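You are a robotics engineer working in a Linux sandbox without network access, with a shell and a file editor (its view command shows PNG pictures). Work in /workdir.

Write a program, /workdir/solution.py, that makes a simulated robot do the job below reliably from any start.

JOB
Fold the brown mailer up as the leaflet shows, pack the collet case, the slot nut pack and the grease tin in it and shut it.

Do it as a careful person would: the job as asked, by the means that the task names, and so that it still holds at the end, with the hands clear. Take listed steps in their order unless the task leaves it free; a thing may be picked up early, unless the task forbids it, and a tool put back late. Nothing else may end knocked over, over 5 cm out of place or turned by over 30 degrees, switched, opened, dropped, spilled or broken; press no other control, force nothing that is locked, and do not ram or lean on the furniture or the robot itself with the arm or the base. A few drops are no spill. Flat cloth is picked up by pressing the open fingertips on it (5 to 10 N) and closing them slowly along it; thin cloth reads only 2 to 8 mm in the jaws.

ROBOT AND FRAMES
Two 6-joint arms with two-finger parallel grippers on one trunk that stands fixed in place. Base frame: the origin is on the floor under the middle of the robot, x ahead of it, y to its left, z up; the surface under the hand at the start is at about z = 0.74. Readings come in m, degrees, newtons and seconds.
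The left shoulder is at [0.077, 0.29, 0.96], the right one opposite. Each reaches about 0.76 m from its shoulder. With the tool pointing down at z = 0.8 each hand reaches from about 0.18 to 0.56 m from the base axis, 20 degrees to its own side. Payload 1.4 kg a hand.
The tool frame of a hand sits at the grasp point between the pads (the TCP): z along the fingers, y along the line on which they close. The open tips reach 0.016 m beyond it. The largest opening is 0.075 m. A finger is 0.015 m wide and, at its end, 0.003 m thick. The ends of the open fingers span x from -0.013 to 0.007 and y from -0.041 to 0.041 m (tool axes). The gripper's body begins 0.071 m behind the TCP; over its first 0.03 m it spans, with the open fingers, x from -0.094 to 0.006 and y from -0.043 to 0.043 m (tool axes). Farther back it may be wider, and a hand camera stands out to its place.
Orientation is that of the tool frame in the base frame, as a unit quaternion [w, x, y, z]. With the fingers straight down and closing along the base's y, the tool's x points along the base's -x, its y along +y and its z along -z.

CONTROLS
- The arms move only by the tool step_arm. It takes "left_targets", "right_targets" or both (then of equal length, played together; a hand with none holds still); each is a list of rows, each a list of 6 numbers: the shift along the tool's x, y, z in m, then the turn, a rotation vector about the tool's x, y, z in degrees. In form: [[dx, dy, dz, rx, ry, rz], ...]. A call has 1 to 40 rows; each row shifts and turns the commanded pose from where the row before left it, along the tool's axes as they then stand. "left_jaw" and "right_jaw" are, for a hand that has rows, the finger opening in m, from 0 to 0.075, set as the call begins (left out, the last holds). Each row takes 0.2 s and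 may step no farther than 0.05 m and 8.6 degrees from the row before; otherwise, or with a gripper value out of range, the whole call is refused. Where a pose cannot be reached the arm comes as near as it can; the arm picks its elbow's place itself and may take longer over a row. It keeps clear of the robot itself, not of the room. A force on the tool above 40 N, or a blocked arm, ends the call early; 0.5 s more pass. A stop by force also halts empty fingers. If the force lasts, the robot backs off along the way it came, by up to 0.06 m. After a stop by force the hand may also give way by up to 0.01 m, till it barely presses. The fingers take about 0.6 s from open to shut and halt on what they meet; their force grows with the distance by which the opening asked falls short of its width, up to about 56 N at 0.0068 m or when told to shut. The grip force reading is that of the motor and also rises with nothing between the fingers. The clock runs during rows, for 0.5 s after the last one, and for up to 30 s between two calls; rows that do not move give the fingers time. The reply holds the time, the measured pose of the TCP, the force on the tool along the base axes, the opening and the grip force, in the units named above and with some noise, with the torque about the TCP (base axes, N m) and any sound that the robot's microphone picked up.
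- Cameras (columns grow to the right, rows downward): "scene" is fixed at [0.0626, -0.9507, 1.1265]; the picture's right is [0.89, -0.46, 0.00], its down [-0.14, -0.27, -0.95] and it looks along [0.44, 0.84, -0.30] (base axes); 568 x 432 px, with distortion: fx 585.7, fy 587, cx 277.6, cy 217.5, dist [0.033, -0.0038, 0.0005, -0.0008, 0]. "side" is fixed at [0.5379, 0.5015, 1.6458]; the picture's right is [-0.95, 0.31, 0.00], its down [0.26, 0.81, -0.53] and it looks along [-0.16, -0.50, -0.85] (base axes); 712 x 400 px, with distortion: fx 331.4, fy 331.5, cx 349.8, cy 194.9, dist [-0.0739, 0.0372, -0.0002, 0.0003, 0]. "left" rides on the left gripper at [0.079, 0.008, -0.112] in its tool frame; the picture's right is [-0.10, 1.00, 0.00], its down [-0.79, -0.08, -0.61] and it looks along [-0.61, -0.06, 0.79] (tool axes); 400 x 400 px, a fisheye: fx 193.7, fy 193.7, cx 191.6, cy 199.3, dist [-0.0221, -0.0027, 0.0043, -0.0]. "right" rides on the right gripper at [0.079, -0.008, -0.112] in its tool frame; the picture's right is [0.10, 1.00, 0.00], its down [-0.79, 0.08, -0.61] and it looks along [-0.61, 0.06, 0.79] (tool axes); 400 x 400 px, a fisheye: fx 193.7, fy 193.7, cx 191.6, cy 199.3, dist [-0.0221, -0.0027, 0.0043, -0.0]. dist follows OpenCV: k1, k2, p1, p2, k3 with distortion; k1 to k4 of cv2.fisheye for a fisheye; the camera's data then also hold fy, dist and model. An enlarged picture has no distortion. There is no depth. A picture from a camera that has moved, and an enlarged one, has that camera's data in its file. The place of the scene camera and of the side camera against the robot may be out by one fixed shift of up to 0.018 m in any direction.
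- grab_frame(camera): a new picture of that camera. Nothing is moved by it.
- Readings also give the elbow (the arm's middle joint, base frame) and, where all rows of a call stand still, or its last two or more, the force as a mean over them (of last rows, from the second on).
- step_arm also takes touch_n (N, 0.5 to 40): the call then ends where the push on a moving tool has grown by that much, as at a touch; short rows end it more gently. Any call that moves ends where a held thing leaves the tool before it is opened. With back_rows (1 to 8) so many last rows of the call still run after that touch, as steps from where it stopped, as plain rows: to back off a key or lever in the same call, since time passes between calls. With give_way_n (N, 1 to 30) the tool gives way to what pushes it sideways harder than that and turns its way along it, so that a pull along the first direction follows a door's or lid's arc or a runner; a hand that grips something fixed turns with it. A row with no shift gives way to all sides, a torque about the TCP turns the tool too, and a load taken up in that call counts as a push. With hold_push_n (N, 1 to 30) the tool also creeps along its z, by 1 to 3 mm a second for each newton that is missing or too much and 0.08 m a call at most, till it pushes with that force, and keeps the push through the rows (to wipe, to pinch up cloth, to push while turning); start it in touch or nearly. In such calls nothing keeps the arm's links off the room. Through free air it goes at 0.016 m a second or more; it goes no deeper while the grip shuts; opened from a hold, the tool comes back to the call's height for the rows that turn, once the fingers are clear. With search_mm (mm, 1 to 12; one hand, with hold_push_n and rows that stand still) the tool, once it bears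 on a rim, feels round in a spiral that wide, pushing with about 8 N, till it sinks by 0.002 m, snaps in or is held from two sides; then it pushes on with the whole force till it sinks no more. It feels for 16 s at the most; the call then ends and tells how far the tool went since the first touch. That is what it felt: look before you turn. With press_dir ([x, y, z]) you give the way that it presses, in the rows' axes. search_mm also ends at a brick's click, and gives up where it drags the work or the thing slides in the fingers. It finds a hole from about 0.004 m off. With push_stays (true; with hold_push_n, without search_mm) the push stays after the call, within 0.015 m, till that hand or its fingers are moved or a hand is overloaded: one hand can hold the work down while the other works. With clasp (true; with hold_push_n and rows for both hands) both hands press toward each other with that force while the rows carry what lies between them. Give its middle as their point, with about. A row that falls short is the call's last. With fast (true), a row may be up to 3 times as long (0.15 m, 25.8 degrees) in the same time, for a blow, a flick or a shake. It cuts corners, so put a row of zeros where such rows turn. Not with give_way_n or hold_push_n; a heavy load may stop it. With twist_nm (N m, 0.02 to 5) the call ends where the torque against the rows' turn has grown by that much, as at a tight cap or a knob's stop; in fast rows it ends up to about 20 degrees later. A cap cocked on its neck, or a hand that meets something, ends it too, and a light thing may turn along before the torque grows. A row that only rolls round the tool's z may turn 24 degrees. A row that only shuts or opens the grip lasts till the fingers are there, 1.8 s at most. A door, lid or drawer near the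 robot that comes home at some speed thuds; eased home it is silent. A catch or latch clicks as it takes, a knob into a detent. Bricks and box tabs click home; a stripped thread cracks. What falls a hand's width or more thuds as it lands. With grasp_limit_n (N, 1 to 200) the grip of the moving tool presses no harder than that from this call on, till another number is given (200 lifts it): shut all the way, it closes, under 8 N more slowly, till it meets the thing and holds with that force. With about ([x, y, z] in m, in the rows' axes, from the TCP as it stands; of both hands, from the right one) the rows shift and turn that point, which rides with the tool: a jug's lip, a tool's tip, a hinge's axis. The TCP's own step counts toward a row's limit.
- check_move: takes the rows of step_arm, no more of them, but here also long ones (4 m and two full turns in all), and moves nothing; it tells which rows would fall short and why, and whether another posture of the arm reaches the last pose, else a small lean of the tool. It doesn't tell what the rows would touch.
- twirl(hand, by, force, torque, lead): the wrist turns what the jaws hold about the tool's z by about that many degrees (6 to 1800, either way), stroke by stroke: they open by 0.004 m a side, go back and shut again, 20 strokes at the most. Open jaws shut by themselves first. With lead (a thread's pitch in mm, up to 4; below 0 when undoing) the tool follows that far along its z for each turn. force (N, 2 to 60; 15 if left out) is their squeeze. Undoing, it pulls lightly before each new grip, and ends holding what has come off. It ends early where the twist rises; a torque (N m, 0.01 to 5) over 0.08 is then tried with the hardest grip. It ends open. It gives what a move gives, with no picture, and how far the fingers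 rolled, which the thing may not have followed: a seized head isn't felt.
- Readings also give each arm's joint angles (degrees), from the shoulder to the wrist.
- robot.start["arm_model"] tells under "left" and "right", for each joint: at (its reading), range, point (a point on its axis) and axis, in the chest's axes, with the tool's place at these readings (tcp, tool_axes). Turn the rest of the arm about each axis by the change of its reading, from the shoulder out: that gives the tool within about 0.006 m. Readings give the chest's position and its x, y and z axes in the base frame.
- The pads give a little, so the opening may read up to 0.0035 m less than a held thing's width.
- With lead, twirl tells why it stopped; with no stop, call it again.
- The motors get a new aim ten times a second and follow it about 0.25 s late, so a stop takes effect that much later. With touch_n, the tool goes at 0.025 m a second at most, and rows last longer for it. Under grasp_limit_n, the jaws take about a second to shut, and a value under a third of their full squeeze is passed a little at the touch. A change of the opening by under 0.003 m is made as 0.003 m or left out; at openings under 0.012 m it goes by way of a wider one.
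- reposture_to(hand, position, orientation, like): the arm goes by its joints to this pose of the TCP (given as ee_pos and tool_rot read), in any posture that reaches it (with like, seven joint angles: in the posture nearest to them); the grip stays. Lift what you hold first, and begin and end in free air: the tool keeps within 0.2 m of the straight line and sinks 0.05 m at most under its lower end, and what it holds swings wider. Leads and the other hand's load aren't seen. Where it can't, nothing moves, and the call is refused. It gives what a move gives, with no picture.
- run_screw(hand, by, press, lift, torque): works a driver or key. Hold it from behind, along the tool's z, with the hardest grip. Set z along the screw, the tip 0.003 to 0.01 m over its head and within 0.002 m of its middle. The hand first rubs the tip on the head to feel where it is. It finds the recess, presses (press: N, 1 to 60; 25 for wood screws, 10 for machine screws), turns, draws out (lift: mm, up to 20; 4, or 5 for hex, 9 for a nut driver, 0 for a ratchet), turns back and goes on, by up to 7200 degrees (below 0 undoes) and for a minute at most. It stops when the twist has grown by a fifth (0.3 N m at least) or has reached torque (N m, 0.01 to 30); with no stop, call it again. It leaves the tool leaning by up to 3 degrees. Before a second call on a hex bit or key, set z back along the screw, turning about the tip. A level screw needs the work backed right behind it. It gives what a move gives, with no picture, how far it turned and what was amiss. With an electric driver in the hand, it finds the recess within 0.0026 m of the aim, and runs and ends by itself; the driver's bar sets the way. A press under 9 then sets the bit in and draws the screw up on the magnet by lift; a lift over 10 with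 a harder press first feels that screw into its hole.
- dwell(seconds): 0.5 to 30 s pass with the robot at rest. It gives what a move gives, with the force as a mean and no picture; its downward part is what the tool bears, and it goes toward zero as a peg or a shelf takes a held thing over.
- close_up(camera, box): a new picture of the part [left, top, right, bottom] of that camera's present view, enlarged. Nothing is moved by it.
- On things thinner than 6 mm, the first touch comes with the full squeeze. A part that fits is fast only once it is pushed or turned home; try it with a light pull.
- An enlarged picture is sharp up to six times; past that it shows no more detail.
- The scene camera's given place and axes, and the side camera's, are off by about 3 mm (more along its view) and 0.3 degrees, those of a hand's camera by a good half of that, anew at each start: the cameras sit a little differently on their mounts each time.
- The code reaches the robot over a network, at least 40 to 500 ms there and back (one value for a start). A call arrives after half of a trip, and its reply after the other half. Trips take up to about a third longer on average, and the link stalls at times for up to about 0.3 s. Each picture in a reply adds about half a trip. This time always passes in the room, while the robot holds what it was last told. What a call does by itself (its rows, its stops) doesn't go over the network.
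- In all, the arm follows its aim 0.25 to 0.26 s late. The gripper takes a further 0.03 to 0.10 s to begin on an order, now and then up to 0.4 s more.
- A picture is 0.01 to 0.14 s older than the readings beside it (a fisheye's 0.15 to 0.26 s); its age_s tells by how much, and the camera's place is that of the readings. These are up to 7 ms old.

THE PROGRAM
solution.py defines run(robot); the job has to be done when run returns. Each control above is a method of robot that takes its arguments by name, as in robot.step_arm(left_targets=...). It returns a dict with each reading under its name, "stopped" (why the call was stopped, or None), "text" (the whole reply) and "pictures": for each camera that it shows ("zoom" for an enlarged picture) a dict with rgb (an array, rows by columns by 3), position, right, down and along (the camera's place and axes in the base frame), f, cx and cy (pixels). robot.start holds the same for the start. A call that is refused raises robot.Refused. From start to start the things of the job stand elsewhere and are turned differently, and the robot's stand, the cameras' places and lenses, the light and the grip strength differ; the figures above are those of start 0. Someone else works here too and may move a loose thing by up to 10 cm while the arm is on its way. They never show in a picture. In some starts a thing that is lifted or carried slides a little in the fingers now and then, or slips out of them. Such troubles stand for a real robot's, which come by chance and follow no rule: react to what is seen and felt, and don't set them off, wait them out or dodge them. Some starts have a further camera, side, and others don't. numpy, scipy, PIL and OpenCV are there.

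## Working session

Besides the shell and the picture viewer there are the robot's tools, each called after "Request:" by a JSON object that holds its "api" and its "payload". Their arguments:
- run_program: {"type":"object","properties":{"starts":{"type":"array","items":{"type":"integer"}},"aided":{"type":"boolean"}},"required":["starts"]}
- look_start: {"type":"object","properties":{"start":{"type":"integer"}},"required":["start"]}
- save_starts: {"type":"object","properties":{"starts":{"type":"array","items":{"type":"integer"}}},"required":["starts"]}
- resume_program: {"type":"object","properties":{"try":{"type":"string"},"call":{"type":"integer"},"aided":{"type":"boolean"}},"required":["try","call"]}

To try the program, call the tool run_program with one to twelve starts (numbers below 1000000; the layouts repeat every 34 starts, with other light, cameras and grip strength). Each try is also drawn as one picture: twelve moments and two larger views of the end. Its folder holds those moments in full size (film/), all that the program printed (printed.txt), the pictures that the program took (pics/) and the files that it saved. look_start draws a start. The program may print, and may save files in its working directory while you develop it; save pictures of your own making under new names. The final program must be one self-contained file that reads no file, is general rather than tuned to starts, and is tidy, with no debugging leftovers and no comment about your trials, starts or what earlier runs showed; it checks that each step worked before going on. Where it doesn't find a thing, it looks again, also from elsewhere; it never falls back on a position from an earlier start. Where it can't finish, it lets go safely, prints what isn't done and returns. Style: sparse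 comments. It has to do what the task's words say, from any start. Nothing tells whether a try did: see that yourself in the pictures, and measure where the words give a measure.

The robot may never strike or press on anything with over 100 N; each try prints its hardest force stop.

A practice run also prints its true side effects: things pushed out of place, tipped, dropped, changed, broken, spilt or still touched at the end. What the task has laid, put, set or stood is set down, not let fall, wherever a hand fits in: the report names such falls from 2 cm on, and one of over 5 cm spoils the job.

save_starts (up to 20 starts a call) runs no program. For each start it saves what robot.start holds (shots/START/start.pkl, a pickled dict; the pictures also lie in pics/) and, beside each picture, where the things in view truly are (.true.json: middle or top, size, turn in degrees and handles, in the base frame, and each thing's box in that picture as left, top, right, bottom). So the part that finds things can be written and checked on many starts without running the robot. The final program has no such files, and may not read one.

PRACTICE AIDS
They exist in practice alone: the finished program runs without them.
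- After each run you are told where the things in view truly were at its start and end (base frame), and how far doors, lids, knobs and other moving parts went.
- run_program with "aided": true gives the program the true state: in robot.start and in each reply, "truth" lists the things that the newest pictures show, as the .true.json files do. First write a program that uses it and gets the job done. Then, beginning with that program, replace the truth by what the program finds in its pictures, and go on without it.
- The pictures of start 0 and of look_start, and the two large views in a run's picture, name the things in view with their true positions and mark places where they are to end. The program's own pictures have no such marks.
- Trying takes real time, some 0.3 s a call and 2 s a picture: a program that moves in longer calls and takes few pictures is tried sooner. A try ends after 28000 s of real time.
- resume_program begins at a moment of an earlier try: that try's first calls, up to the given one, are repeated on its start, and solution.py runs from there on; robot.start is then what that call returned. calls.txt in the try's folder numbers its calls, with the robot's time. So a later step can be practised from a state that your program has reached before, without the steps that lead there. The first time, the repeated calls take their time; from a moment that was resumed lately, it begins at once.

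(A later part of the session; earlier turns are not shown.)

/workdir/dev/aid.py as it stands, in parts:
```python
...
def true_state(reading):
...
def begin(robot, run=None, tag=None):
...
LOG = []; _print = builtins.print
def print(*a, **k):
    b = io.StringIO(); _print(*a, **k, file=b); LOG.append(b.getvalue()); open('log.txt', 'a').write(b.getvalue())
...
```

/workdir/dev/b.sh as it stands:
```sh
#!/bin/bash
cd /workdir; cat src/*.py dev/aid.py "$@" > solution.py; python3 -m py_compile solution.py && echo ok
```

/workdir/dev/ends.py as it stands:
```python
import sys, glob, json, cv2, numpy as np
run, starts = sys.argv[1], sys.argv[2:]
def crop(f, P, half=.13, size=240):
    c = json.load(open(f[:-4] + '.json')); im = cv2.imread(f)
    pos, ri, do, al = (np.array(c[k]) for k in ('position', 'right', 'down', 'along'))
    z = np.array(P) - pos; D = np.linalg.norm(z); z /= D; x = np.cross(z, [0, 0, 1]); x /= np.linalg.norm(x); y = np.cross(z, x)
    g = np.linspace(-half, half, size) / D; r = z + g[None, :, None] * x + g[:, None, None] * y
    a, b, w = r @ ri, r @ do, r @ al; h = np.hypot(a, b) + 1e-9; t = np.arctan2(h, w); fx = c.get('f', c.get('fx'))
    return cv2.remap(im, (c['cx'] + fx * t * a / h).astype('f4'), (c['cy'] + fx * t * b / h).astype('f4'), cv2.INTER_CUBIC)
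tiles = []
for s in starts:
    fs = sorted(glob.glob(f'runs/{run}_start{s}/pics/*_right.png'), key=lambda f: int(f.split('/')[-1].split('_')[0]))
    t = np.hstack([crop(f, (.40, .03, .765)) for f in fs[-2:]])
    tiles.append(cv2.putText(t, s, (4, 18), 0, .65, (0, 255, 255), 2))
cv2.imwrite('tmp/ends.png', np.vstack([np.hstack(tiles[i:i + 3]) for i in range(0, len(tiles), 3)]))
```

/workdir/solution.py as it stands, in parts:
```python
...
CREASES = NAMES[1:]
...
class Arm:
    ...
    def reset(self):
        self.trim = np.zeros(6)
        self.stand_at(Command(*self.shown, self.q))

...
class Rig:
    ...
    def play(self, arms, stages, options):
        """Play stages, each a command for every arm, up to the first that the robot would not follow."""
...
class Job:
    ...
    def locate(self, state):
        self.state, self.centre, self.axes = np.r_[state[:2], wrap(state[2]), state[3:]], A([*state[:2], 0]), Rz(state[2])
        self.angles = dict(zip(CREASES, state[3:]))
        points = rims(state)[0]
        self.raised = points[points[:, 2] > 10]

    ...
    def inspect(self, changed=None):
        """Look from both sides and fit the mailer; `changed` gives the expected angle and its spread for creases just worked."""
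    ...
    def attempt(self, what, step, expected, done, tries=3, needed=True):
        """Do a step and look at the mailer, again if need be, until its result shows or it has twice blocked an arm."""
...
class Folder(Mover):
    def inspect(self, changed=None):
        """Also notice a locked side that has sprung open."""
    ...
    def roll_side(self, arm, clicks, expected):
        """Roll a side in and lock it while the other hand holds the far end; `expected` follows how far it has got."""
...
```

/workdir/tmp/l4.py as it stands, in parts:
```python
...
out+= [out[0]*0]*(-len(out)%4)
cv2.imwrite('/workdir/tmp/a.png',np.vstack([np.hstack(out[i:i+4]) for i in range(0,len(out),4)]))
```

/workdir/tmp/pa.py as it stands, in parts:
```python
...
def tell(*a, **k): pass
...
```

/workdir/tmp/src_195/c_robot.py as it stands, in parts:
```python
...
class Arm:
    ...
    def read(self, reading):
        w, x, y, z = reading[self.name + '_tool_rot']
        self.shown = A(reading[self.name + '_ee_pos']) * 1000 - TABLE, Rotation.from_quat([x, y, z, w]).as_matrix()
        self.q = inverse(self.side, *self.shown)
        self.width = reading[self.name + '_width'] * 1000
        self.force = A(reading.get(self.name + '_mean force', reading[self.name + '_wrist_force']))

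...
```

View /workdir/runs/195_start729/film.png

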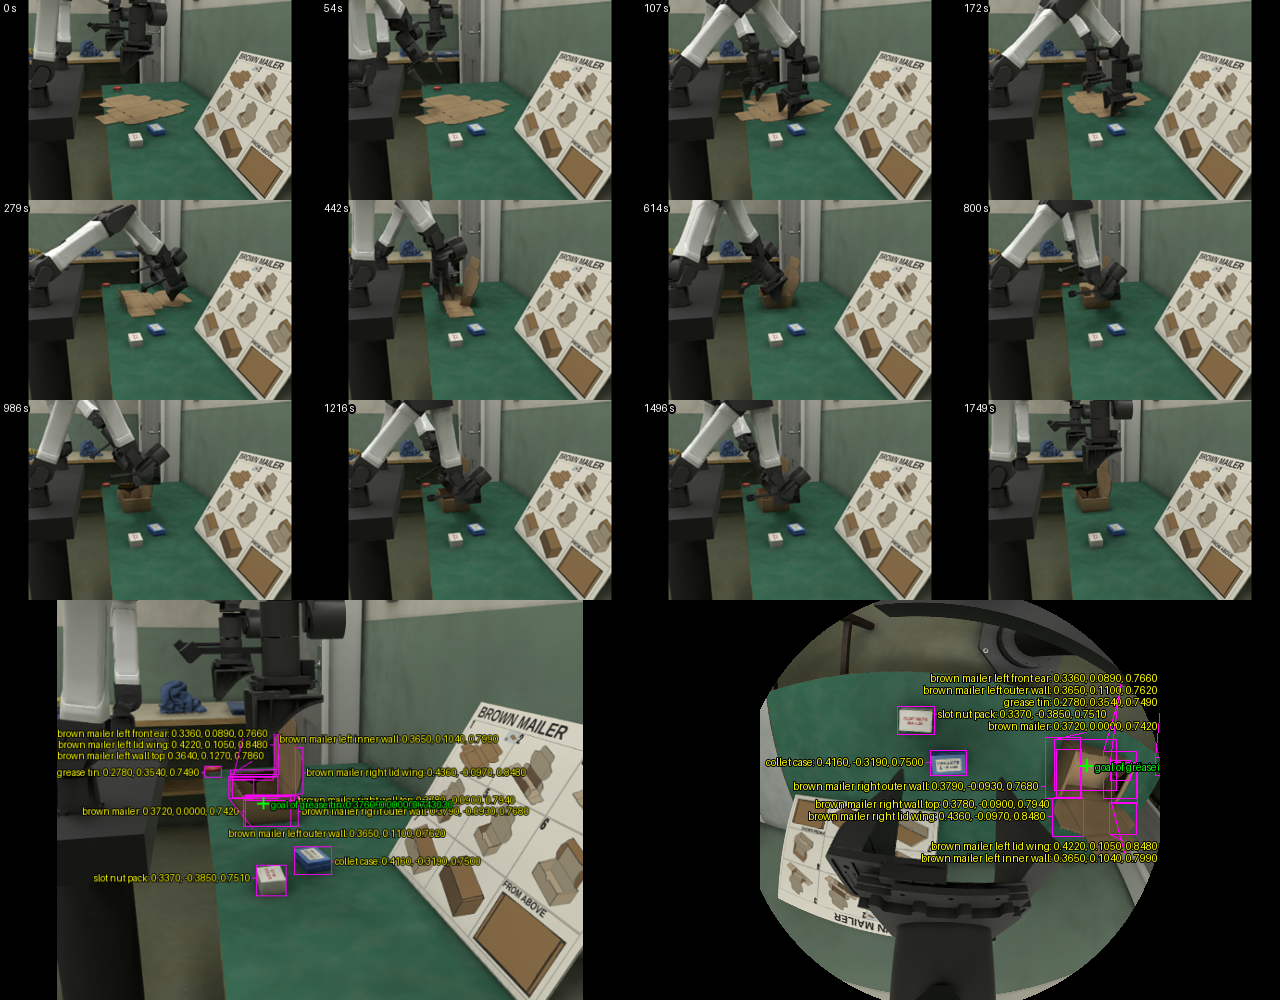

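```bash
cd /workdir && sed -n 1,150p src/g_fold.py | grep -n "def inspect" -A 22; sed -n 1,40p src/g_fold.py; ls runs/195_start729/pics | grep left.png | sort -n | tr '\n' ' '; cat > tmp/q5.py <<'E'
exec(open('dev/ends.py').read().split('tiles = []')[0].replace("run, starts = sys.argv[1], sys.argv[2:]", ""))
fs = sorted(glob.glob('runs/195_start729/pics/*_right.png'), key=lambda f: int(f.split('/')[-1].split('_')[0]))[-9:]
T = []
for f in fs:
    n = int(f.split('/')[-1].split('_')[0]); g = f.replace(f'{n:03d}_right', f'{n-1:03d}_left')
    try: t = np.hstack([crop(f, (.375, .05, .775), .11), crop(g, (.375, .05, .775), .11)])
    except Exception as e: t = np.hstack([crop(f, (.375, .05, .775), .11)] * 2)
    T.append(cv2.putText(t, str(n), (4, 18), 0, .65, (0, 255, 255), 2))
cv2.imwrite('tmp/a.png', np.vstack([np.hstack(T[i:i + 3]) for i in range(0, 9, 3)]))
E
python3 tmp/q5.py
```

```text
29:    def inspect(self, changed=None):
30-        """Also notice a locked side that has sprung open."""
31-        super().inspect(changed)
32-        for arm in list(self.locked):
33-            state = self.state.copy()
34-            state[[3 + CREASES.index(name + END[arm.side]) for name in SIDE]] = SPRUNG
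35-            if agreement(self.views, state) > agreement(self.views, self.state):
36-                print('a side wall has sprung open')
37-                self.locked.remove(arm)
38-                self.locate(state)
39-
40-    def hold(self, arm, u, v, R, force=14, over=45):
41-        """Press the card to the table with shut fingertips."""
42-        def pose(height, push=0):
43-            return self.at(arm, (u, v, height), R, CORNER, -push * UP)
44-
45-        self.travel({arm: pose(over)}, {arm: 0})
46-        self.rig.move(arm, pose(14), rest=0)
47-        self.rig.move(arm, pose(3), pose(3, 3), pose(3, force), speed=25)
48-        tell(self, f'hold {u} {v} {force}', arm, CORNER)
49-
50-    def hold_base(self, arm):
51-        self.hold(arm, -24, 3, lean(188, 44, 183), 11, 85)


# ---------------------------------------------------------------- folding
# Card springs back, so walls and ears are bent to their stop at 140 degrees and held there for a while.
# Front wall, its ear, skew of the fingers, push, downward push.
FRONT_ROLL = ((0, 35, 6, 0, 0), (40, 34, 22, 0, 0), (70, 26, 42, 0, 0), (100, 6, 56, 0, 0),
              (120, 0, 58, 0, 0), (143, -6, 57, 0, 3))
# Back wall, lid, its wing, skew of the fingers, push, downward push.
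BACK_ROLL = ((0, 0, 33, 20, 0, 0), (25, 3, 25, 5, 2, 0), (60, 4, 15, -15, 2, 0), (84, 4, 5, -23, 1.5, 0), (84, 4, 5, -23, 1, 3.5))
BACK_OVER = ((100, 4, 0, -27, 1, 4), (115, 2, -3, -27, 0, 4), (128, 3, -5, -27, 0, 4), (141, 4, -5, -27, 0, 5))
BACK_UPRIGHT = ((120, 0, -5, -27, 0, 2), (100, 0, -3, -27, 0, 1), (88, -2, 0, -27, 0, 0))
# Outer wall, wall top, inner wall, tilt and dip of the hand, jaw, push, reach along the inner wall, inward pull.
SIDE_SWEEP = ((8, 0, 0, 54, 9, 0, 0, 33, 0), (25, 5, 5, 54, 12, 0, .5, 33, 0), (45, 10, 6, 48, 22, 0, 1, 33, 0),
              (70, 16, 8, 33, 32, 12, 1, 33, 0), (90, 20, 10, 20, 36, 22, 1.5, 31, 0))
SIDE_CREASE = ((90, 38, 17, 12, 38, 50, 3, 20, 0), (90, 66, 17, 8, 38, 60, 4.5, 17, 1.4), (90, 82, 22, 4, 38, 60, 6, 18, 1.8),
               (90, 80, 20, 4, 38, 60, 3, 18, 1.8), (90, 86, 42, 0, 38, 60, 3.5, 34, 1.5), (90, 88, 58, 0, 36, 56, 3, 42, 1))
SIDE = 'outer', 'top', 'inner'
SPRUNG = 52, 44, 70
ACROSS = aim(Rz(15) @ Ry(22) @ ALONG, A([0, -1, 0]))


def partway(stages, angle):
    """The stage at which the first column has this angle, and the stages that follow it."""
    start = A([np.interp(angle, A(stages)[:, 0], column) for column in A(stages).T])
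    return start, [stage for stage in stages if stage[0] > angle + 5]


class Folder(Mover):
    def inspect(self, changed=None):
        """Also notice a locked side that has sprung open."""
        super().inspect(changed)
        for arm in list(self.locked):
            state = self.state.copy()
            state[[3 + CREASES.index(name + END[arm.side]) for name in SIDE]] = SPRUNG
            if agreement(self.views, state) > agreement(self.views, self.state):
                print('a side wall has sprung open')
                self.locked.remove(arm)
                self.locate(state)

    def hold(self, arm, u, v, R, force=14, over=45):
000_left.png 005_left.png 009_left.png 012_left.png 016_left.png 019_left.png 023_left.png 026_left.png 030_left.png 067_left.png 097_left.png 138_left.png 144_left.png 154_left.png 171_left.png 174_left.png 200_left.png 259_left.png 329_left.png 366_left.png 403_left.png 415_left.png 444_left.png 456_left.png 473_left.png 707_left.png 807_left.png 854_left.png 901_left.png 936_left.png 1143_left.png 1350_left.png 1556_left.png 1762_left.png 
```

View /workdir/tmp/a.png

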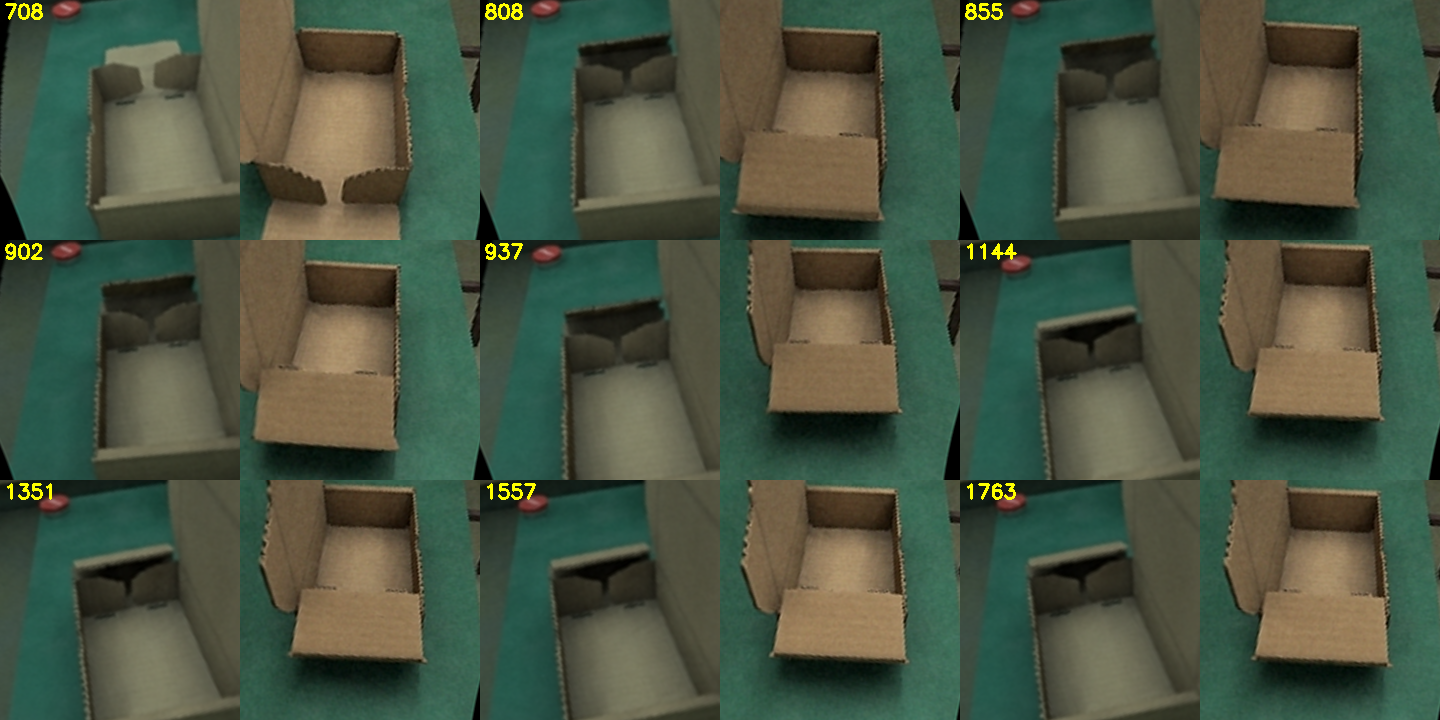

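```bash
cd /workdir && cat > dev/x15.py <<'E'
def run(robot):
    play(robot, 'safbew')
E
bash dev/b.sh dev/x15.py; sed -n 700,810p runs/195_start729/calls.txt | grep -v check_move | awk '{printf "%s:%s ", $1, $2}'
```

```text
ok
700:807.4 702:808.9 704:810.2 706:811.2 708:812.3 710:813.4 712:814.6 714:815.7 716:817.2 718:819.8 720:822.7 722:824.0 724:825.8 726:828.5 728:830.3 730:831.7 732:835.0 734:836.6 736:837.9 738:841.6 740:843.8 742:845.3 744:847.2 746:848.7 748:850.5 750:851.8 752:853.5 754:857.2 755:857.3 756:857.4 758:861.3 760:863.0 762:864.2 764:867.9 766:869.4 768:872.9 770:875.5 772:877.6 774:879.5 776:880.9 778:883.6 780:886.5 782:887.7 784:889.6 786:892.2 788:894.1 790:895.5 792:897.4 794:899.2 796:901.7 798:903.4 800:907.0 801:907.1 802:907.3 804:911.4 806:913.1 808:914.3 810:918.0 
```

Request:
{"api": "run_program", "payload": {"starts": [729], "aided": true}}

```text
start 729: the program ran to its end; ended at 706 s after 615 calls; force stops 0; side effects: none; picture: runs/196_start729/film.png
truly, at the start (base frame, m): brown mailer middle [0.421, -0.093, 0.741], turned 23.0 degrees; collet case middle [0.416, -0.319, 0.75], turned 101.0 degrees; brown mailer inside top [0.419, -0.089, 0.743], turned 23.0 degrees; slot nut pack middle [0.337, -0.385, 0.751], turned 91.0 degrees; grease tin middle [0.332, 0.259, 0.749], turned 2.0 degrees; brown mailer left front ear middle [0.347, -0.21, 0.741], turned to -0.0 degrees (shut 90.0, open 0.0); brown mailer left wall top middle [0.283, -0.151, 0.741], turned to -0.0 degrees (shut 90.0, open 0.0); brown mailer left inner wall middle [0.256, -0.162, 0.741], turned to -0.0 degrees (shut 90.0, open 0.0); brown mailer left outer wall middle [0.31, -0.139, 0.741], turned to -0.0 degrees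 (shut 90.0, open 0.0); brown mailer front wall middle [0.452, -0.167, 0.741], turned to 0.0 degrees (shut 90.0, open 0.0); brown mailer left back ear middle [0.286, -0.064, 0.741], turned to 0.0 degrees (shut 90.0, open 0.0); brown mailer back wall middle [0.39, -0.019, 0.741], turned to -0.0 degrees (shut 90.0, open 0.0); brown mailer left lid wing middle [0.265, 0.016, 0.741], turned to 0.0 degrees (shut 90.0, open 0.0); brown mailer right front ear middle [0.556, -0.122, 0.741], turned to -0.0 degrees (shut 90.0, open 0.0); brown mailer tuck flap middle [0.33, 0.123, 0.741], turned to -0.0 degrees (shut 90.0, open 0.0); brown mailer right outer wall middle [0.532, -0.047, 0.741], turned to -0.0 degrees (shut 90.0, open 0.0)
truly, at the end (base frame, m): brown mailer middle [0.4, 0.043, 0.741], turned -86.0 degrees; collet case middle [0.416, -0.319, 0.75], turned 101.0 degrees; brown mailer inside top [0.404, 0.043, 0.743], turned -86.0 degrees; slot nut pack middle [0.337, -0.385, 0.751], turned 91.0 degrees; grease tin middle [0.279, 0.354, 0.749], turned -48.0 degrees; brown mailer left lid wing middle [0.446, 0.147, 0.848], turned to 4.2 degrees (shut 90.0, open 0.0); brown mailer right lid wing middle [0.461, -0.054, 0.848], turned to 0.9 degrees (shut 90.0, open 0.0); brown mailer left wall top middle [0.394, 0.133, 0.794], turned to 93.7 degrees (shut 90.0, open 0.0); brown mailer right wall top middle [0.407, -0.047, 0.794], turned to 93.3 degrees (shut 90.0, open 0.0); brown mailer tuck flap middle [0.455, 0.047, 0.922], turned to 0.1 degrees (shut 90.0, open 0.0); brown mailer left back ear middle [0.425, 0.135, 0.767], turned to 89.5 degrees (shut 90.0, open 0.0); brown mailer right back ear middle [0.437, -0.045, 0.767], turned to 89.5 degrees (shut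 90.0, open 0.0); brown mailer left outer wall middle [0.394, 0.136, 0.768], turned to 89.5 degrees (shut 90.0, open 0.0); brown mailer right outer wall middle [0.407, -0.05, 0.768], turned to 89.5 degrees (shut 90.0, open 0.0); brown mailer left inner wall middle [0.395, 0.129, 0.768], turned to 85.5 degrees (shut 90.0, open 0.0); brown mailer right inner wall middle [0.406, -0.043, 0.768], turned to 85.9 degrees (shut 90.0, open 0.0)
truly, parts that move: brown mailer left front ear turns from 90 (shut) to 0 (open) degrees: -0 at the start, -5 to 142.3 on the way, 89.5 at the end; brown mailer left wall top turns from 90 (shut) to 0 (open) degrees: -0 at the start, -0.1 to 98.7 on the way, 93.7 at the end; brown mailer left inner wall turns from 90 (shut) to 0 (open) degrees: -0 at the start, -0.1 to 97.3 on the way, 85.5 at the end; brown mailer left outer wall turns from 90 (shut) to 0 (open) degrees: -0 at the start, -1.9 to 90.5 on the way, 89.5 at the end; brown mailer front wall turns from 90 (shut) to 0 (open) degrees: 0 at the start, 0 to 139.6 on the way, 89.5 at the end; brown mailer left back ear turns from 90 (shut) to 0 (open) degrees: 0 at the start, -5.6 to 133.3 on the way, 89.5 at the end; brown mailer back wall turns from 90 (shut) to 0 (open) degrees: -0 at the start, -0 to 89.4 on the way, 89.4 at the end; brown mailer left lid wing turns from 90 (shut) to 0 (open) degrees: 0 at the start, -5.3 to 34.1 on the way, 4.2 at the end
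[607] carried | 400,43 y-86.0 t0 
[615] seen [391.   33.4 -87.9] err [-9.  -9.6 -1.9] topL=94/81 innerL=86/99 topR=93/80 innerR=86/99
== saved w at call 615 t=706
```

```bash
cd /workdir; cp tmp/final_195.py solution.py; awk '/== saved e/{f=1} f' runs/196_start729/log.txt | cut -c1-190
```

```text
== saved e at call 343 t=457
[353] straddle at [-98   1   4] F [ -1   1 -15] w43.8 | 389,28 y-85.2 t0 
[361] prised 25 r51/54 at [-196   -3   22] F [ 6  1 -1] w52.2 | 389,28 y-85.1 t0 outerR=5 topR=8 innerR=8
[363] prised 51 r50/54 at [-181   -4   39] F [ 4  0 -2] w52.0 | 389,28 y-85.1 t0 topR=30 innerR=15
[365] prised 60 r47/54 at [-174   -5   41] F [ 4  1 -1] w51.8 | 389,28 y-85.1 t0 outerR=9 topR=34
[367] let go | 389,28 y-85.1 t0 outerR=-0 topR=13 innerR=3
[377] under at [-192    1    6] F [ 1 -1  1] w31.7 | 389,28 y-85.1 t0 
[379] scooped | 389,28 y-85.1 t0 outerR=16
[391] (90, 20, 10, 20, 36, 22, 1.5, 31, 0) at [-79  -4  87] F [2 0 0] w21.8 | 389,28 y-85.2 t1 front=82 back=78 feR=90 beR=90 outerR=90 topR=23 innerR=7
[393] (90, 38, 17, 12, 38, 50, 3, 20, 0) at [-76  -3  74] F [ 3  1 -3] w49.7 | 389,28 y-85.2 t0 feR=95 beR=93 topR=36 innerR=12
[395] (90, 66, 17, 8, 38, 60, 4.5, 17, 1.4) at [-67  -4  63] F [ 1  1 -4] w59.8 | 389,28 y-85.2 t0 feR=97 beR=97 topR=62 innerR=15
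[397] (90, 82, 22, 4, 38, 60, 6, 18, 1.8) at [-67  -5  55] F [ 0  0 -5] w59.8 | 389,28 y-85.2 t0 feR=92 topR=69 innerR=30
[399] (90, 80, 20, 4, 38, 60, 3, 18, 1.8) at [-67  -3  57] F [ 1  1 -3] w59.8 | 389,28 y-85.2 t0 innerR=28
[401] (90, 86, 42, 0, 38, 60, 3.5, 34, 1.5) at [-57  -3  37] F [ 0  0 -3] w59.8 | 389,28 y-85.1 t0 feR=89 beR=90 outerR=88 topR=70 innerR=55
[403] (90, 88, 58, 0, 36, 56, 3, 42, 1) at [-59  -3  23] F [-1  2 -2] w55.8 | 389,28 y-85.1 t0 beR=89 topR=68 innerR=76
[411] wring -16 at [-88  -1  18] F [-7 -4 -8] w15.1 | 389,28 y-85.2 t0 back=80 outerR=89 topR=66 innerR=105
[413] wring -8 at [-89  -1  17] F [ -8  -4 -11] w10.0 | 389,28 y-85.2 t0 topR=69 innerR=110
[415] wring -3 at [-89  -1  16] F [ -2  -1 -11] w8.8 | 389,28 y-85.2 t0 
[417] wring 2 at [-88  -2  16] F [  2   1 -13] w8.6 | 389,28 y-85.2 t0 back=82 outerR=90
[419] wring 7 at [-88  -2  16] F [  5   3 -14] w9.5 | 389,28 y-85.2 t0 topR=72 innerR=109
[421] wring 11 at [-89  -2  16] F [  8   3 -14] w10.8 | 389,28 y-85.2 t0 topR=73 innerR=107
[431] wring -8 at [-89  -4  16] F [-9 -5 -9] w10.4 | 389,27 y-85.4 t0 outerL=-2 topL=1 topR=67 innerR=112
[433] wring -3 at [-90  -2  16] F [ -2   0 -13] w8.6 | 389,27 y-85.4 t0 outerL=-0 topR=69 innerR=111
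[435] wring 2 at [-89  -2  16] F [  2   0 -12] w8.5 | 389,27 y-85.4 t0 
[437] wring 7 at [-89  -3  16] F [  5   2 -14] w9.4 | 389,27 y-85.4 t0 topR=72 innerR=109
[439] wring 11 at [-89  -2  15] F [  8   3 -16] w10.8 | 389,27 y-85.4 t0 topR=75 innerR=105
[449] wring -8 at [-90  -4  16] F [-8 -7 -6] w10.3 | 389,27 y-85.7 t0 outerL=-2 topR=68 innerR=111
[451] wring -3 at [-91  -2  15] F [ -3  -1 -13] w8.8 | 389,27 y-85.7 t0 outerL=-0 topR=72 innerR=108
[453] wring 2 at [-90  -3  15] F [  2   2 -14] w8.6 | 389,27 y-85.7 t0 
[455] wring 7 at [-90  -3  15] F [  6   2 -14] w9.5 | 389,27 y-85.7 t0 topR=76 innerR=105
[457] wring 11 at [-90  -3  15] F [  9   4 -15] w11.0 | 389,27 y-85.7 t0 topR=79 innerR=101
  [459] text: heard: click, click
[469] out | 389,27 y-85.7 t0 front=88 back=88 topR=78
[481] seen [378.7  16.7 -87.5] err [-10.3 -10.3  -1.8] topR=78/81
[489] wall held at [-86   0  54] F [  0  -1 -13] w0.0 | 389,27 y-85.7 t0 
[497] prised 23 r51/54 at [-198    1   20] F [6 1 0] w52.6 | 389,26 y-85.7 t0 outerL=3 topL=8 innerL=8
[499] prised 55 r47/54 at [-177   -1   38] F [ 3 -1  0] w52.2 | 389,26 y-85.7 t0 outerL=8 topL=28 innerL=18
[501] let go | 389,26 y-85.7 t0 outerL=-0 topL=10 innerL=5
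[513] under at [-191   -1    5] F [ 2 -1  1] w32.0 | 389,26 y-85.7 t0 
[515] scooped | 389,26 y-85.6 t1 outerL=15 topR=81 innerR=98
[527] (90, 20, 10, 20, 36, 22, 1.5, 31, 0) at [-77  -1  88] F [ 3  0 -1] w21.8 | 388,26 y-85.7 t0 feL=90 outerL=90 topL=22 innerL=12
[529] (90, 38, 17, 12, 38, 50, 3, 20, 0) at [-65  -2  77] F [ 1  1 -2] w49.9 | 388,26 y-85.7 t0 beL=90 topL=44 innerL=17
[531] (90, 66, 17, 8, 38, 60, 4.5, 17, 1.4) at [-61  -4  62] F [ 0  0 -4] w59.9 | 388,26 y-85.7 t0 topL=71
[533] (90, 82, 22, 4, 38, 60, 6, 18, 1.8) at [-67  -4  51] F [ 2  1 -6] w59.9 | 388,26 y-85.6 t0 feL=89 beL=89 outerL=83 topL=90 innerL=20
[535] (90, 80, 20, 4, 38, 60, 3, 18, 1.8) at [-66  -4  53] F [ 1 -1 -1] w59.9 | 388,26 y-85.8 t0 topL=92 innerL=16
[537] (90, 86, 42, 0, 38, 60, 3.5, 34, 1.5) at [-54  -3  37] F [-1  0 -2] w60.0 | 388,26 y-85.7 t0 outerL=87 topL=91 innerL=34
[539] (90, 88, 58, 0, 36, 56, 3, 42, 1) at [-61  -3  20] F [-1  1 -2] w56.2 | 388,26 y-85.7 t0 outerL=88 topL=98 innerL=47
[547] wring -16 at [-87  -1  19] F [  1   1 -13] w20.4 | 388,26 y-85.7 t0 innerL=61
[549] wring -8 at [-87  -1  20] F [  3   5 -21] w19.8 | 388,26 y-85.7 t0 
[551] wring -3 at [-86  -1  20] F [  4   3 -18] w19.9 | 388,26 y-85.7 t0 
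[553] wring 2 at [-86   0  20] F [  4   4 -18] w19.0 | 388,26 y-85.7 t0 feL=90 beL=90 outerL=90 topL=83 innerL=80
  [555] text: heard: click, click
[555] wring 7 at [-90   0  18] F [  7   5 -19] w9.4 | 388,26 y-85.7 t0 innerL=97
[575] wall held at [-84  -1  55] F [  0   1 -15] w0.0 | 388,26 y-85.7 t0 front=89 back=89 topL=94 innerL=86
[577] seated at [-87  -2  53] F [ -3   0 -18] w0.0 | 388,26 y-85.7 t0 topR=94 innerR=86
[585] out | 388,26 y-85.7 t0 
[593] seen [378.5  16.2 -87.4] err [-9.5 -9.8 -1.7] topL=95/81 innerL=86/99 topR=94/81 innerR=86/99
[603] clasped at [-96   2  14] F [ 5  2 -1] w0.0 | 389,26 y-85.4 t0 
[603] clasped at [-94   3  17] F [5 1 0] w0.0 | 389,26 y-85.4 t0 
[607] carried | 400,43 y-86.0 t0 
[615] seen [391.   33.4 -87.9] err [-9.  -9.6 -1.9] topL=94/81 innerL=86/99 topR=93/80 innerR=86/99
== saved w at call 615 t=706
```

```bash
cd /workdir && for r in runs/1[6-9][0-9]_start*; do n=$(grep -h -c "sprung open" $r/printed.txt $r/log.txt 2>/dev/null | sort -n | tail -1); [ "${n:-0}" != 0 ] && echo "$r $n $(tail -1 $r/printed.txt | cut -c1-80)"; done; echo; grep -l "caught" runs/1[4-9][0-9]_start*/log.txt | tr '\n' ' '; echo; grep -n grab_frame runs/195_start729/calls.txt | tail -24 | awk '{printf "%s@%s ", $1, $2}'
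```

```text
runs/180_start566 1 
runs/195_start729 5 Stopped: rolling a side wall in failed. Not done: rolling the side walls in, pac

runs/147_start226/log.txt runs/154_start276/log.txt runs/180_start566/log.txt 
401:401@530.1 402:402@530.3 413:413@547.2 414:414@547.4 429:429@561.4 430:430@561.5 657:657@762.1 658:658@762.3 755:755@857.3 756:756@857.4 801:801@907.1 802:802@907.3 847:847@957.6 848:848@957.8 881:881@993.9 882:882@994.0 1085:1085@1180.7 1086:1086@1180.9 1289:1289@1368.5 1290:1290@1368.7 1493:1493@1555.9 1494:1494@1556.0 1697:1697@1743.2 1698:1698@1743.3 
```

```bash
cd /workdir && grep -n "sprung" -B 28 -A 42 runs/180_start566/log.txt | cut -c1-150 | sed 's/^[0-9]*[-:]//'; cat > dev/x16.py <<'E'
def resumed(robot):
    job = begin(robot, '196_start729', 'w')
    for a in job.arms: a.reset(); a.adrift = True
    c, yaw, ang, th = true_state(job.rig.reading)
    job.locate(np.r_[c[0] - 9.5, c[1] - 9.8, yaw - 1.7, [ang.get(k, job.angles[k]) for k in CREASES]])
    job.locked = {job.right}; tell(job, 'resumed'); job.inspect(); return job
def run(robot):
    job = resumed(robot); arm = job.left
    clicks, expected = job.rig.clicks + 2, {}
    try: job.attempt('rolling', lambda: job.roll_side(arm, clicks, expected), expected, lambda: arm in job.locked or job.rig.clicks >= clicks, 3)
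    except Trouble as e: print(e)
    _print(''.join(LOG[-2:]))
E
bash dev/b.sh dev/x16.py; sed -n 650,657p runs/195_start729/calls.txt
```

```text
[489] wring -8 at [-91   2  19] F [ -5  -3 -12] w10.1 | 380,118 y-90.4 t1 topR=61 innerR=118
[491] wring -3 at [-91   1  19] F [ -1   1 -12] w8.6 | 379,118 y-90.5 t0 outerL=-0 topR=62
[493] wring 2 at [-90   0  19] F [  4   2 -16] w8.4 | 379,118 y-90.5 t0 
[495] wring 7 at [-90   0  19] F [  7   3 -15] w9.4 | 379,118 y-90.5 t0 topR=65 innerR=115
[497] wring 11 at [-91   0  19] F [  9   3 -14] w11.8 | 379,118 y-90.5 t0 topR=68 innerR=112
[507] wring -8 at [-90  -1  19] F [ -6  -3 -11] w10.8 | 379,117 y-90.7 t1 outerL=-3 topR=59 innerR=118
[509] wring -3 at [-91  -1  19] F [ -2  -1 -12] w8.6 | 379,117 y-90.7 t0 outerL=-1 topR=61
[511] wring 2 at [-91  -1  19] F [  4   2 -15] w8.4 | 379,117 y-90.7 t0 
[513] wring 7 at [-90  -1  19] F [  7   3 -15] w9.6 | 379,117 y-90.7 t0 topR=64 innerR=116
[515] wring 11 at [-91  -1  19] F [  8   5 -14] w11.5 | 379,117 y-90.7 t0 topR=69 innerR=111
[525] wring -8 at [-91  -1  18] F [ -7  -5 -10] w11.0 | 379,117 y-90.7 t1 outerL=-3 topR=61 innerR=116
[527] wring -3 at [-92   0  18] F [  0   0 -12] w8.6 | 379,117 y-90.7 t0 outerL=-1 topR=63
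[529] wring 2 at [-91   0  18] F [  2   1 -14] w8.4 | 379,117 y-90.7 t0 outerL=-0
[531] wring 7 at [-91   0  18] F [  8   3 -13] w9.6 | 379,117 y-90.7 t0 topR=66 innerR=114
[533] wring 11 at [-91   0  18] F [  9   5 -14] w11.5 | 379,117 y-90.7 t0 topR=69 innerR=111
[543] wring -16 at [-91   2  21] F [ -3   0 -16] w14.6 | 379,117 y-90.7 t1 outerL=-2 topR=58 innerR=114
[545] wring -8 at [-92   2  20] F [ -6  -2 -13] w10.3 | 379,117 y-90.7 t1 topR=64
[547] wring -3 at [-93   2  20] F [  0   2 -15] w8.6 | 379,117 y-90.7 t0 outerL=-0 topR=66
[549] wring 2 at [-91   1  20] F [  3   3 -15] w8.4 | 379,117 y-90.7 t0 
[551] wring 7 at [-91   1  20] F [  8   3 -16] w9.6 | 379,117 y-90.7 t0 topR=68 innerR=112
[553] wring 11 at [-91   1  20] F [  9   3 -15] w11.8 | 379,117 y-90.7 t0 back=83 topR=73 innerR=107
[563] wring -8 at [-91   0  18] F [ -6  -3 -10] w10.8 | 379,117 y-90.7 t1 outerL=-3 topR=62 innerR=116
[565] wring -3 at [-92   1  19] F [ -1   1 -12] w8.6 | 379,117 y-90.7 t0 outerL=-1 topR=65
[567] wring 2 at [-91   0  19] F [  3   2 -14] w8.4 | 379,117 y-90.7 t0 innerR=115
[569] wring 7 at [-91   1  19] F [  7   2 -14] w9.6 | 379,117 y-90.7 t0 topR=68 innerR=112
[571] wring 11 at [-91   1  18] F [  9   4 -14] w11.8 | 379,117 y-90.7 t0 topR=73 innerR=107
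[583] out | 379,117 y-90.8 t0 back=79 feR=86 beR=79 outerR=52 topR=41 innerR=71
[595] seen [374.5 123.3 -90.4] err [-4.5  6.3  0.4] beL=77/80 topL=1/-2 beR=79/90 outerR=52/89 topR=41/81 innerR=71/99
a side wall has sprung open
[603] straddle at [-99   1   3] F [-1  0 -9] w43.9 | 379,117 y-90.7 t0 
[609] caught | 379,117 y-90.7 t0 back=77 beR=84 outerR=71
[611] caught | 379,117 y-90.7 t0 feR=88 beR=92 outerR=81 innerR=75
[613] caught | 379,117 y-90.7 t0 beR=89 outerR=87 topR=44 innerR=91
[621] wring -16 at [-91   2  21] F [ -3  -1 -13] w15.1 | 379,117 y-90.9 t0 back=78 feR=89 outerR=90 topR=54 innerR=114
[623] wring -8 at [-92   3  20] F [ -5  -2 -12] w10.3 | 379,117 y-90.9 t0 back=80 topR=58 innerR=119
[625] wring -3 at [-92   2  20] F [ -2   0 -13] w8.4 | 379,117 y-90.9 t0 beR=90 topR=60
[627] wring 2 at [-91   2  20] F [  3   1 -15] w8.4 | 379,117 y-90.9 t0 
[629] wring 7 at [-91   2  20] F [  8   3 -15] w9.6 | 379,117 y-90.9 t0 topR=62 innerR=118
[631] wring 11 at [-92   2  20] F [  9   4 -13] w11.8 | 379,117 y-90.9 t0 back=81 topR=64 innerR=115
[641] wring -8 at [-91  -1  18] F [ -7  -4 -10] w10.8 | 378,117 y-91.2 t1 outerL=-3 topL=3 topR=62
[643] wring -3 at [-92  -1  18] F [ -1   0 -12] w8.6 | 378,117 y-91.2 t0 outerL=-2 topR=64
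[645] wring 2 at [-91   0  19] F [  1   1 -14] w8.4 | 378,117 y-91.2 t0 outerL=-0 topL=1
[647] wring 7 at [-91   0  18] F [  7   3 -15] w9.6 | 378,117 y-91.2 t0 topR=67 innerR=113
[649] wring 11 at [-92   0  18] F [  9   4 -14] w11.8 | 378,117 y-91.2 t0 topR=69 innerR=111
[659] wring -8 at [-92  -1  18] F [ -6  -3 -11] w10.8 | 378,116 y-91.4 t1 outerL=-3 topL=3 topR=62 innerR=116
[661] wring -3 at [-92   0  19] F [ -2   0 -13] w8.6 | 378,116 y-91.4 t0 outerL=-1 topR=64
[663] wring 2 at [-92  -1  19] F [  3   2 -14] w8.4 | 378,116 y-91.4 t0 topL=1
[665] wring 7 at [-92   0  19] F [  6   2 -14] w9.6 | 378,116 y-91.4 t0 topR=67 innerR=113
[667] wring 11 at [-92   0  18] F [  9   4 -14] w11.8 | 378,117 y-91.3 t0 topR=71 innerR=109
[677] wring -16 at [-92   2  19] F [ -3   0 -15] w15.6 | 378,116 y-91.4 t0 topR=60 innerR=111
[679] wring -8 at [-93   2  18] F [ -4  -1 -14] w10.1 | 378,116 y-91.4 t1 outerL=-2 topR=70
[681] wring -3 at [-93   2  18] F [  0   0 -14] w8.9 | 378,116 y-91.4 t0 outerL=-0
[683] wring 2 at [-92   1  18] F [  3   2 -14] w8.6 | 378,116 y-91.4 t0 
[685] wring 7 at [-92   1  18] F [  7   3 -15] w10.1 | 378,116 y-91.4 t0 topR=73 innerR=108
[687] wring 11 at [-92   1  18] F [ 10   4 -14] w12.0 | 378,117 y-91.4 t0 front=83 topR=76 innerR=104
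[697] wring -8 at [-92  -1  18] F [ -6  -3 -11] w10.8 | 377,116 y-91.5 t1 outerL=-3 topL=3 topR=73 innerR=106
[699] wring -3 at [-93   0  18] F [ -1   2 -14] w8.9 | 377,116 y-91.5 t0 outerL=-0 topL=1 topR=75
[701] wring 2 at [-92  -1  18] F [  3   3 -15] w8.6 | 377,116 y-91.5 t0 innerR=104
[703] wring 7 at [-92   0  18] F [  8   3 -15] w9.8 | 377,116 y-91.5 t0 back=83 topR=79 innerR=102
  [705] text: heard: click, click
[705] wring 11 at [-92   0  18] F [  9   4 -15] w12.0 | 377,117 y-91.5 t0 topR=80 innerR=100
[717] out | 377,117 y-91.5 t0 front=88 back=88 topR=78
[729] seen [373.2 122.2 -91.2] err [-3.8  5.2  0.3] beL=77/80
[739] wall held at [-87  -1  55] F [  2  -1 -15] w0.0 | 377,117 y-91.2 t0 
[747] prised 25 r52/54 at [-197   -3   22] F [7 1 0] w52.6 | 377,117 y-91.5 t0 outerL=5 topL=9 innerL=9 topR=79
[749] prised 56 r48/54 at [-177   -3   40] F [ 4 -1  0] w52.1 | 377,116 y-91.5 t0 lid=0 outerL=8 topL=32 innerL=15
[751] let go | 378,116 y-91.4 t0 outerL=-0 topL=12 innerL=2
[759] under at [-191   -1    4] F [0 0 1] w31.9 | 378,116 y-91.4 t0 
[761] scooped | 378,116 y-91.4 t0 outerL=18 topL=13 topR=85 innerR=96
[773] (90, 20, 10, 20, 36, 22, 1.5, 31, 0) at [-78  -1  92] F [ 1 -2  0] w21.8 | 378,116 y-91.5 t0 feL=90 outerL=90 topL=22 innerL=7
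[775] (90, 38, 17, 12, 38, 50, 3, 20, 0) at [-78  -4  75] F [ 3 -1 -2] w49.7 | 378,116 y-91.5 t0 beL=90 topL=34 innerL=13
ok
650 755.4 s step_arm
651 755.5 s check_move
652 756.7 s step_arm
653 756.8 s check_move
654 759.2 s step_arm
655 759.3 s check_move
656 762.1 s step_arm
657 762.1 s grab_frame
```

Request:
{"api": "resume_program", "payload": {"try": "195_start729", "call": 754, "aided": true}}

```text
start 729: the program ran to its end; ended at 1427 s after 626 calls; force stops 0; side effects: none; picture: runs/197_start729/film.png
truly, at the start (base frame, m): brown mailer middle [0.421, -0.093, 0.741], turned 23.0 degrees; collet case middle [0.416, -0.319, 0.75], turned 101.0 degrees; brown mailer inside top [0.419, -0.089, 0.743], turned 23.0 degrees; slot nut pack middle [0.337, -0.385, 0.751], turned 91.0 degrees; grease tin middle [0.332, 0.259, 0.749], turned 2.0 degrees; brown mailer left front ear middle [0.347, -0.21, 0.741], turned to -0.0 degrees (shut 90.0, open 0.0); brown mailer left wall top middle [0.283, -0.151, 0.741], turned to -0.0 degrees (shut 90.0, open 0.0); brown mailer left inner wall middle [0.256, -0.162, 0.741], turned to -0.0 degrees (shut 90.0, open 0.0); brown mailer left outer wall middle [0.31, -0.139, 0.741], turned to -0.0 degrees (shut 90.0, open 0.0); brown mailer front wall middle [0.452, -0.167, 0.741], turned to 0.0 degrees (shut 90.0, open 0.0); brown mailer left back ear middle [0.286, -0.064, 0.741], turned to 0.0 degrees (shut 90.0, open 0.0); brown mailer back wall middle [0.39, -0.019, 0.741], turned to -0.0 degrees (shut 90.0, open 0.0); brown mailer left lid wing middle [0.265, 0.016, 0.741], turned to 0.0 degrees (shut 90.0, open 0.0); brown mailer right front ear middle [0.556, -0.122, 0.741],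 turned to -0.0 degrees (shut 90.0, open 0.0); brown mailer tuck flap middle [0.33, 0.123, 0.741], turned to -0.0 degrees (shut 90.0, open 0.0); brown mailer right outer wall middle [0.532, -0.047, 0.741], turned to -0.0 degrees (shut 90.0, open 0.0)
truly, at the end (base frame, m): brown mailer middle [0.383, 0.036, 0.742], turned -90.0 degrees; collet case middle [0.416, -0.319, 0.75], turned 101.0 degrees; brown mailer inside top [0.387, 0.036, 0.743], turned -90.0 degrees; slot nut pack middle [0.337, -0.385, 0.751], turned 91.0 degrees; grease tin middle [0.278, 0.354, 0.749], turned -48.0 degrees; brown mailer right lid wing middle [0.436, -0.065, 0.848], turned to 0.5 degrees (shut 90.0, open 0.0); brown mailer left lid wing middle [0.434, 0.137, 0.848], turned to 3.3 degrees (shut 90.0, open 0.0); brown mailer left inner wall middle [0.382, 0.14, 0.802], turned to 72.5 degrees (shut 90.0, open 0.0); brown mailer left wall top middle [0.382, 0.163, 0.787], turned to 28.8 degrees (shut 90.0, open 0.0); brown mailer right wall top middle [0.383, -0.054, 0.794], turned to 95.0 degrees (shut 90.0, open 0.0); brown mailer tuck flap middle [0.436, 0.036, 0.922], turned to 0.1 degrees (shut 90.0, open 0.0); brown mailer left back ear middle [0.412, 0.127, 0.766], turned to 87.2 degrees (shut 90.0, open 0.0); brown mailer right back ear middle [0.413, -0.054, 0.766], turned to 89.5 degrees (shut 90.0, open 0.0); brown mailer left outer wall middle [0.382, 0.146, 0.762], turned to 51.8 degrees (shut 90.0, open 0.0); brown mailer right outer wall middle [0.383, -0.058, 0.768], turned to 89.5 degrees (shut 90.0, open 0.0); brown mailer right inner wall middle [0.383, -0.051, 0.768], turned to 84.2 degrees (shut 90.0, open 0.0)
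truly, parts that move: brown mailer left front ear turns from 90 (shut) to 0 (open) degrees: -0 at the start, -5.3 to 142.3 on the way, 86.9 at the end; brown mailer left wall top turns from 90 (shut) to 0 (open) degrees: -0 at the start, -7.5 to 98.9 on the way, 28.8 at the end; brown mailer left inner wall turns from 90 (shut) to 0 (open) degrees: -0 at the start, -0.2 to 131.2 on the way, 72.5 at the end; brown mailer left outer wall turns from 90 (shut) to 0 (open) degrees: -0 at the start, -2.4 to 90.5 on the way, 51.8 at the end; brown mailer front wall turns from 90 (shut) to 0 (open) degrees: 0 at the start, -0.1 to 139.6 on the way, 90.5 at the end; brown mailer left back ear turns from 90 (shut) to 0 (open) degrees: 0 at the start, -4.8 to 135.4 on the way, 87.2 at the end; brown mailer back wall turns from 90 (shut) to 0 (open) degrees: -0 at the start, -0 to 91.1 on the way, 90.9 at the end; brown mailer left lid wing turns from 90 (shut) to 0 (open) degrees: 0 at the start, -5.1 to 33.7 on the way, 3.3 at the end
a side wall has sprung open
rolling failed
```

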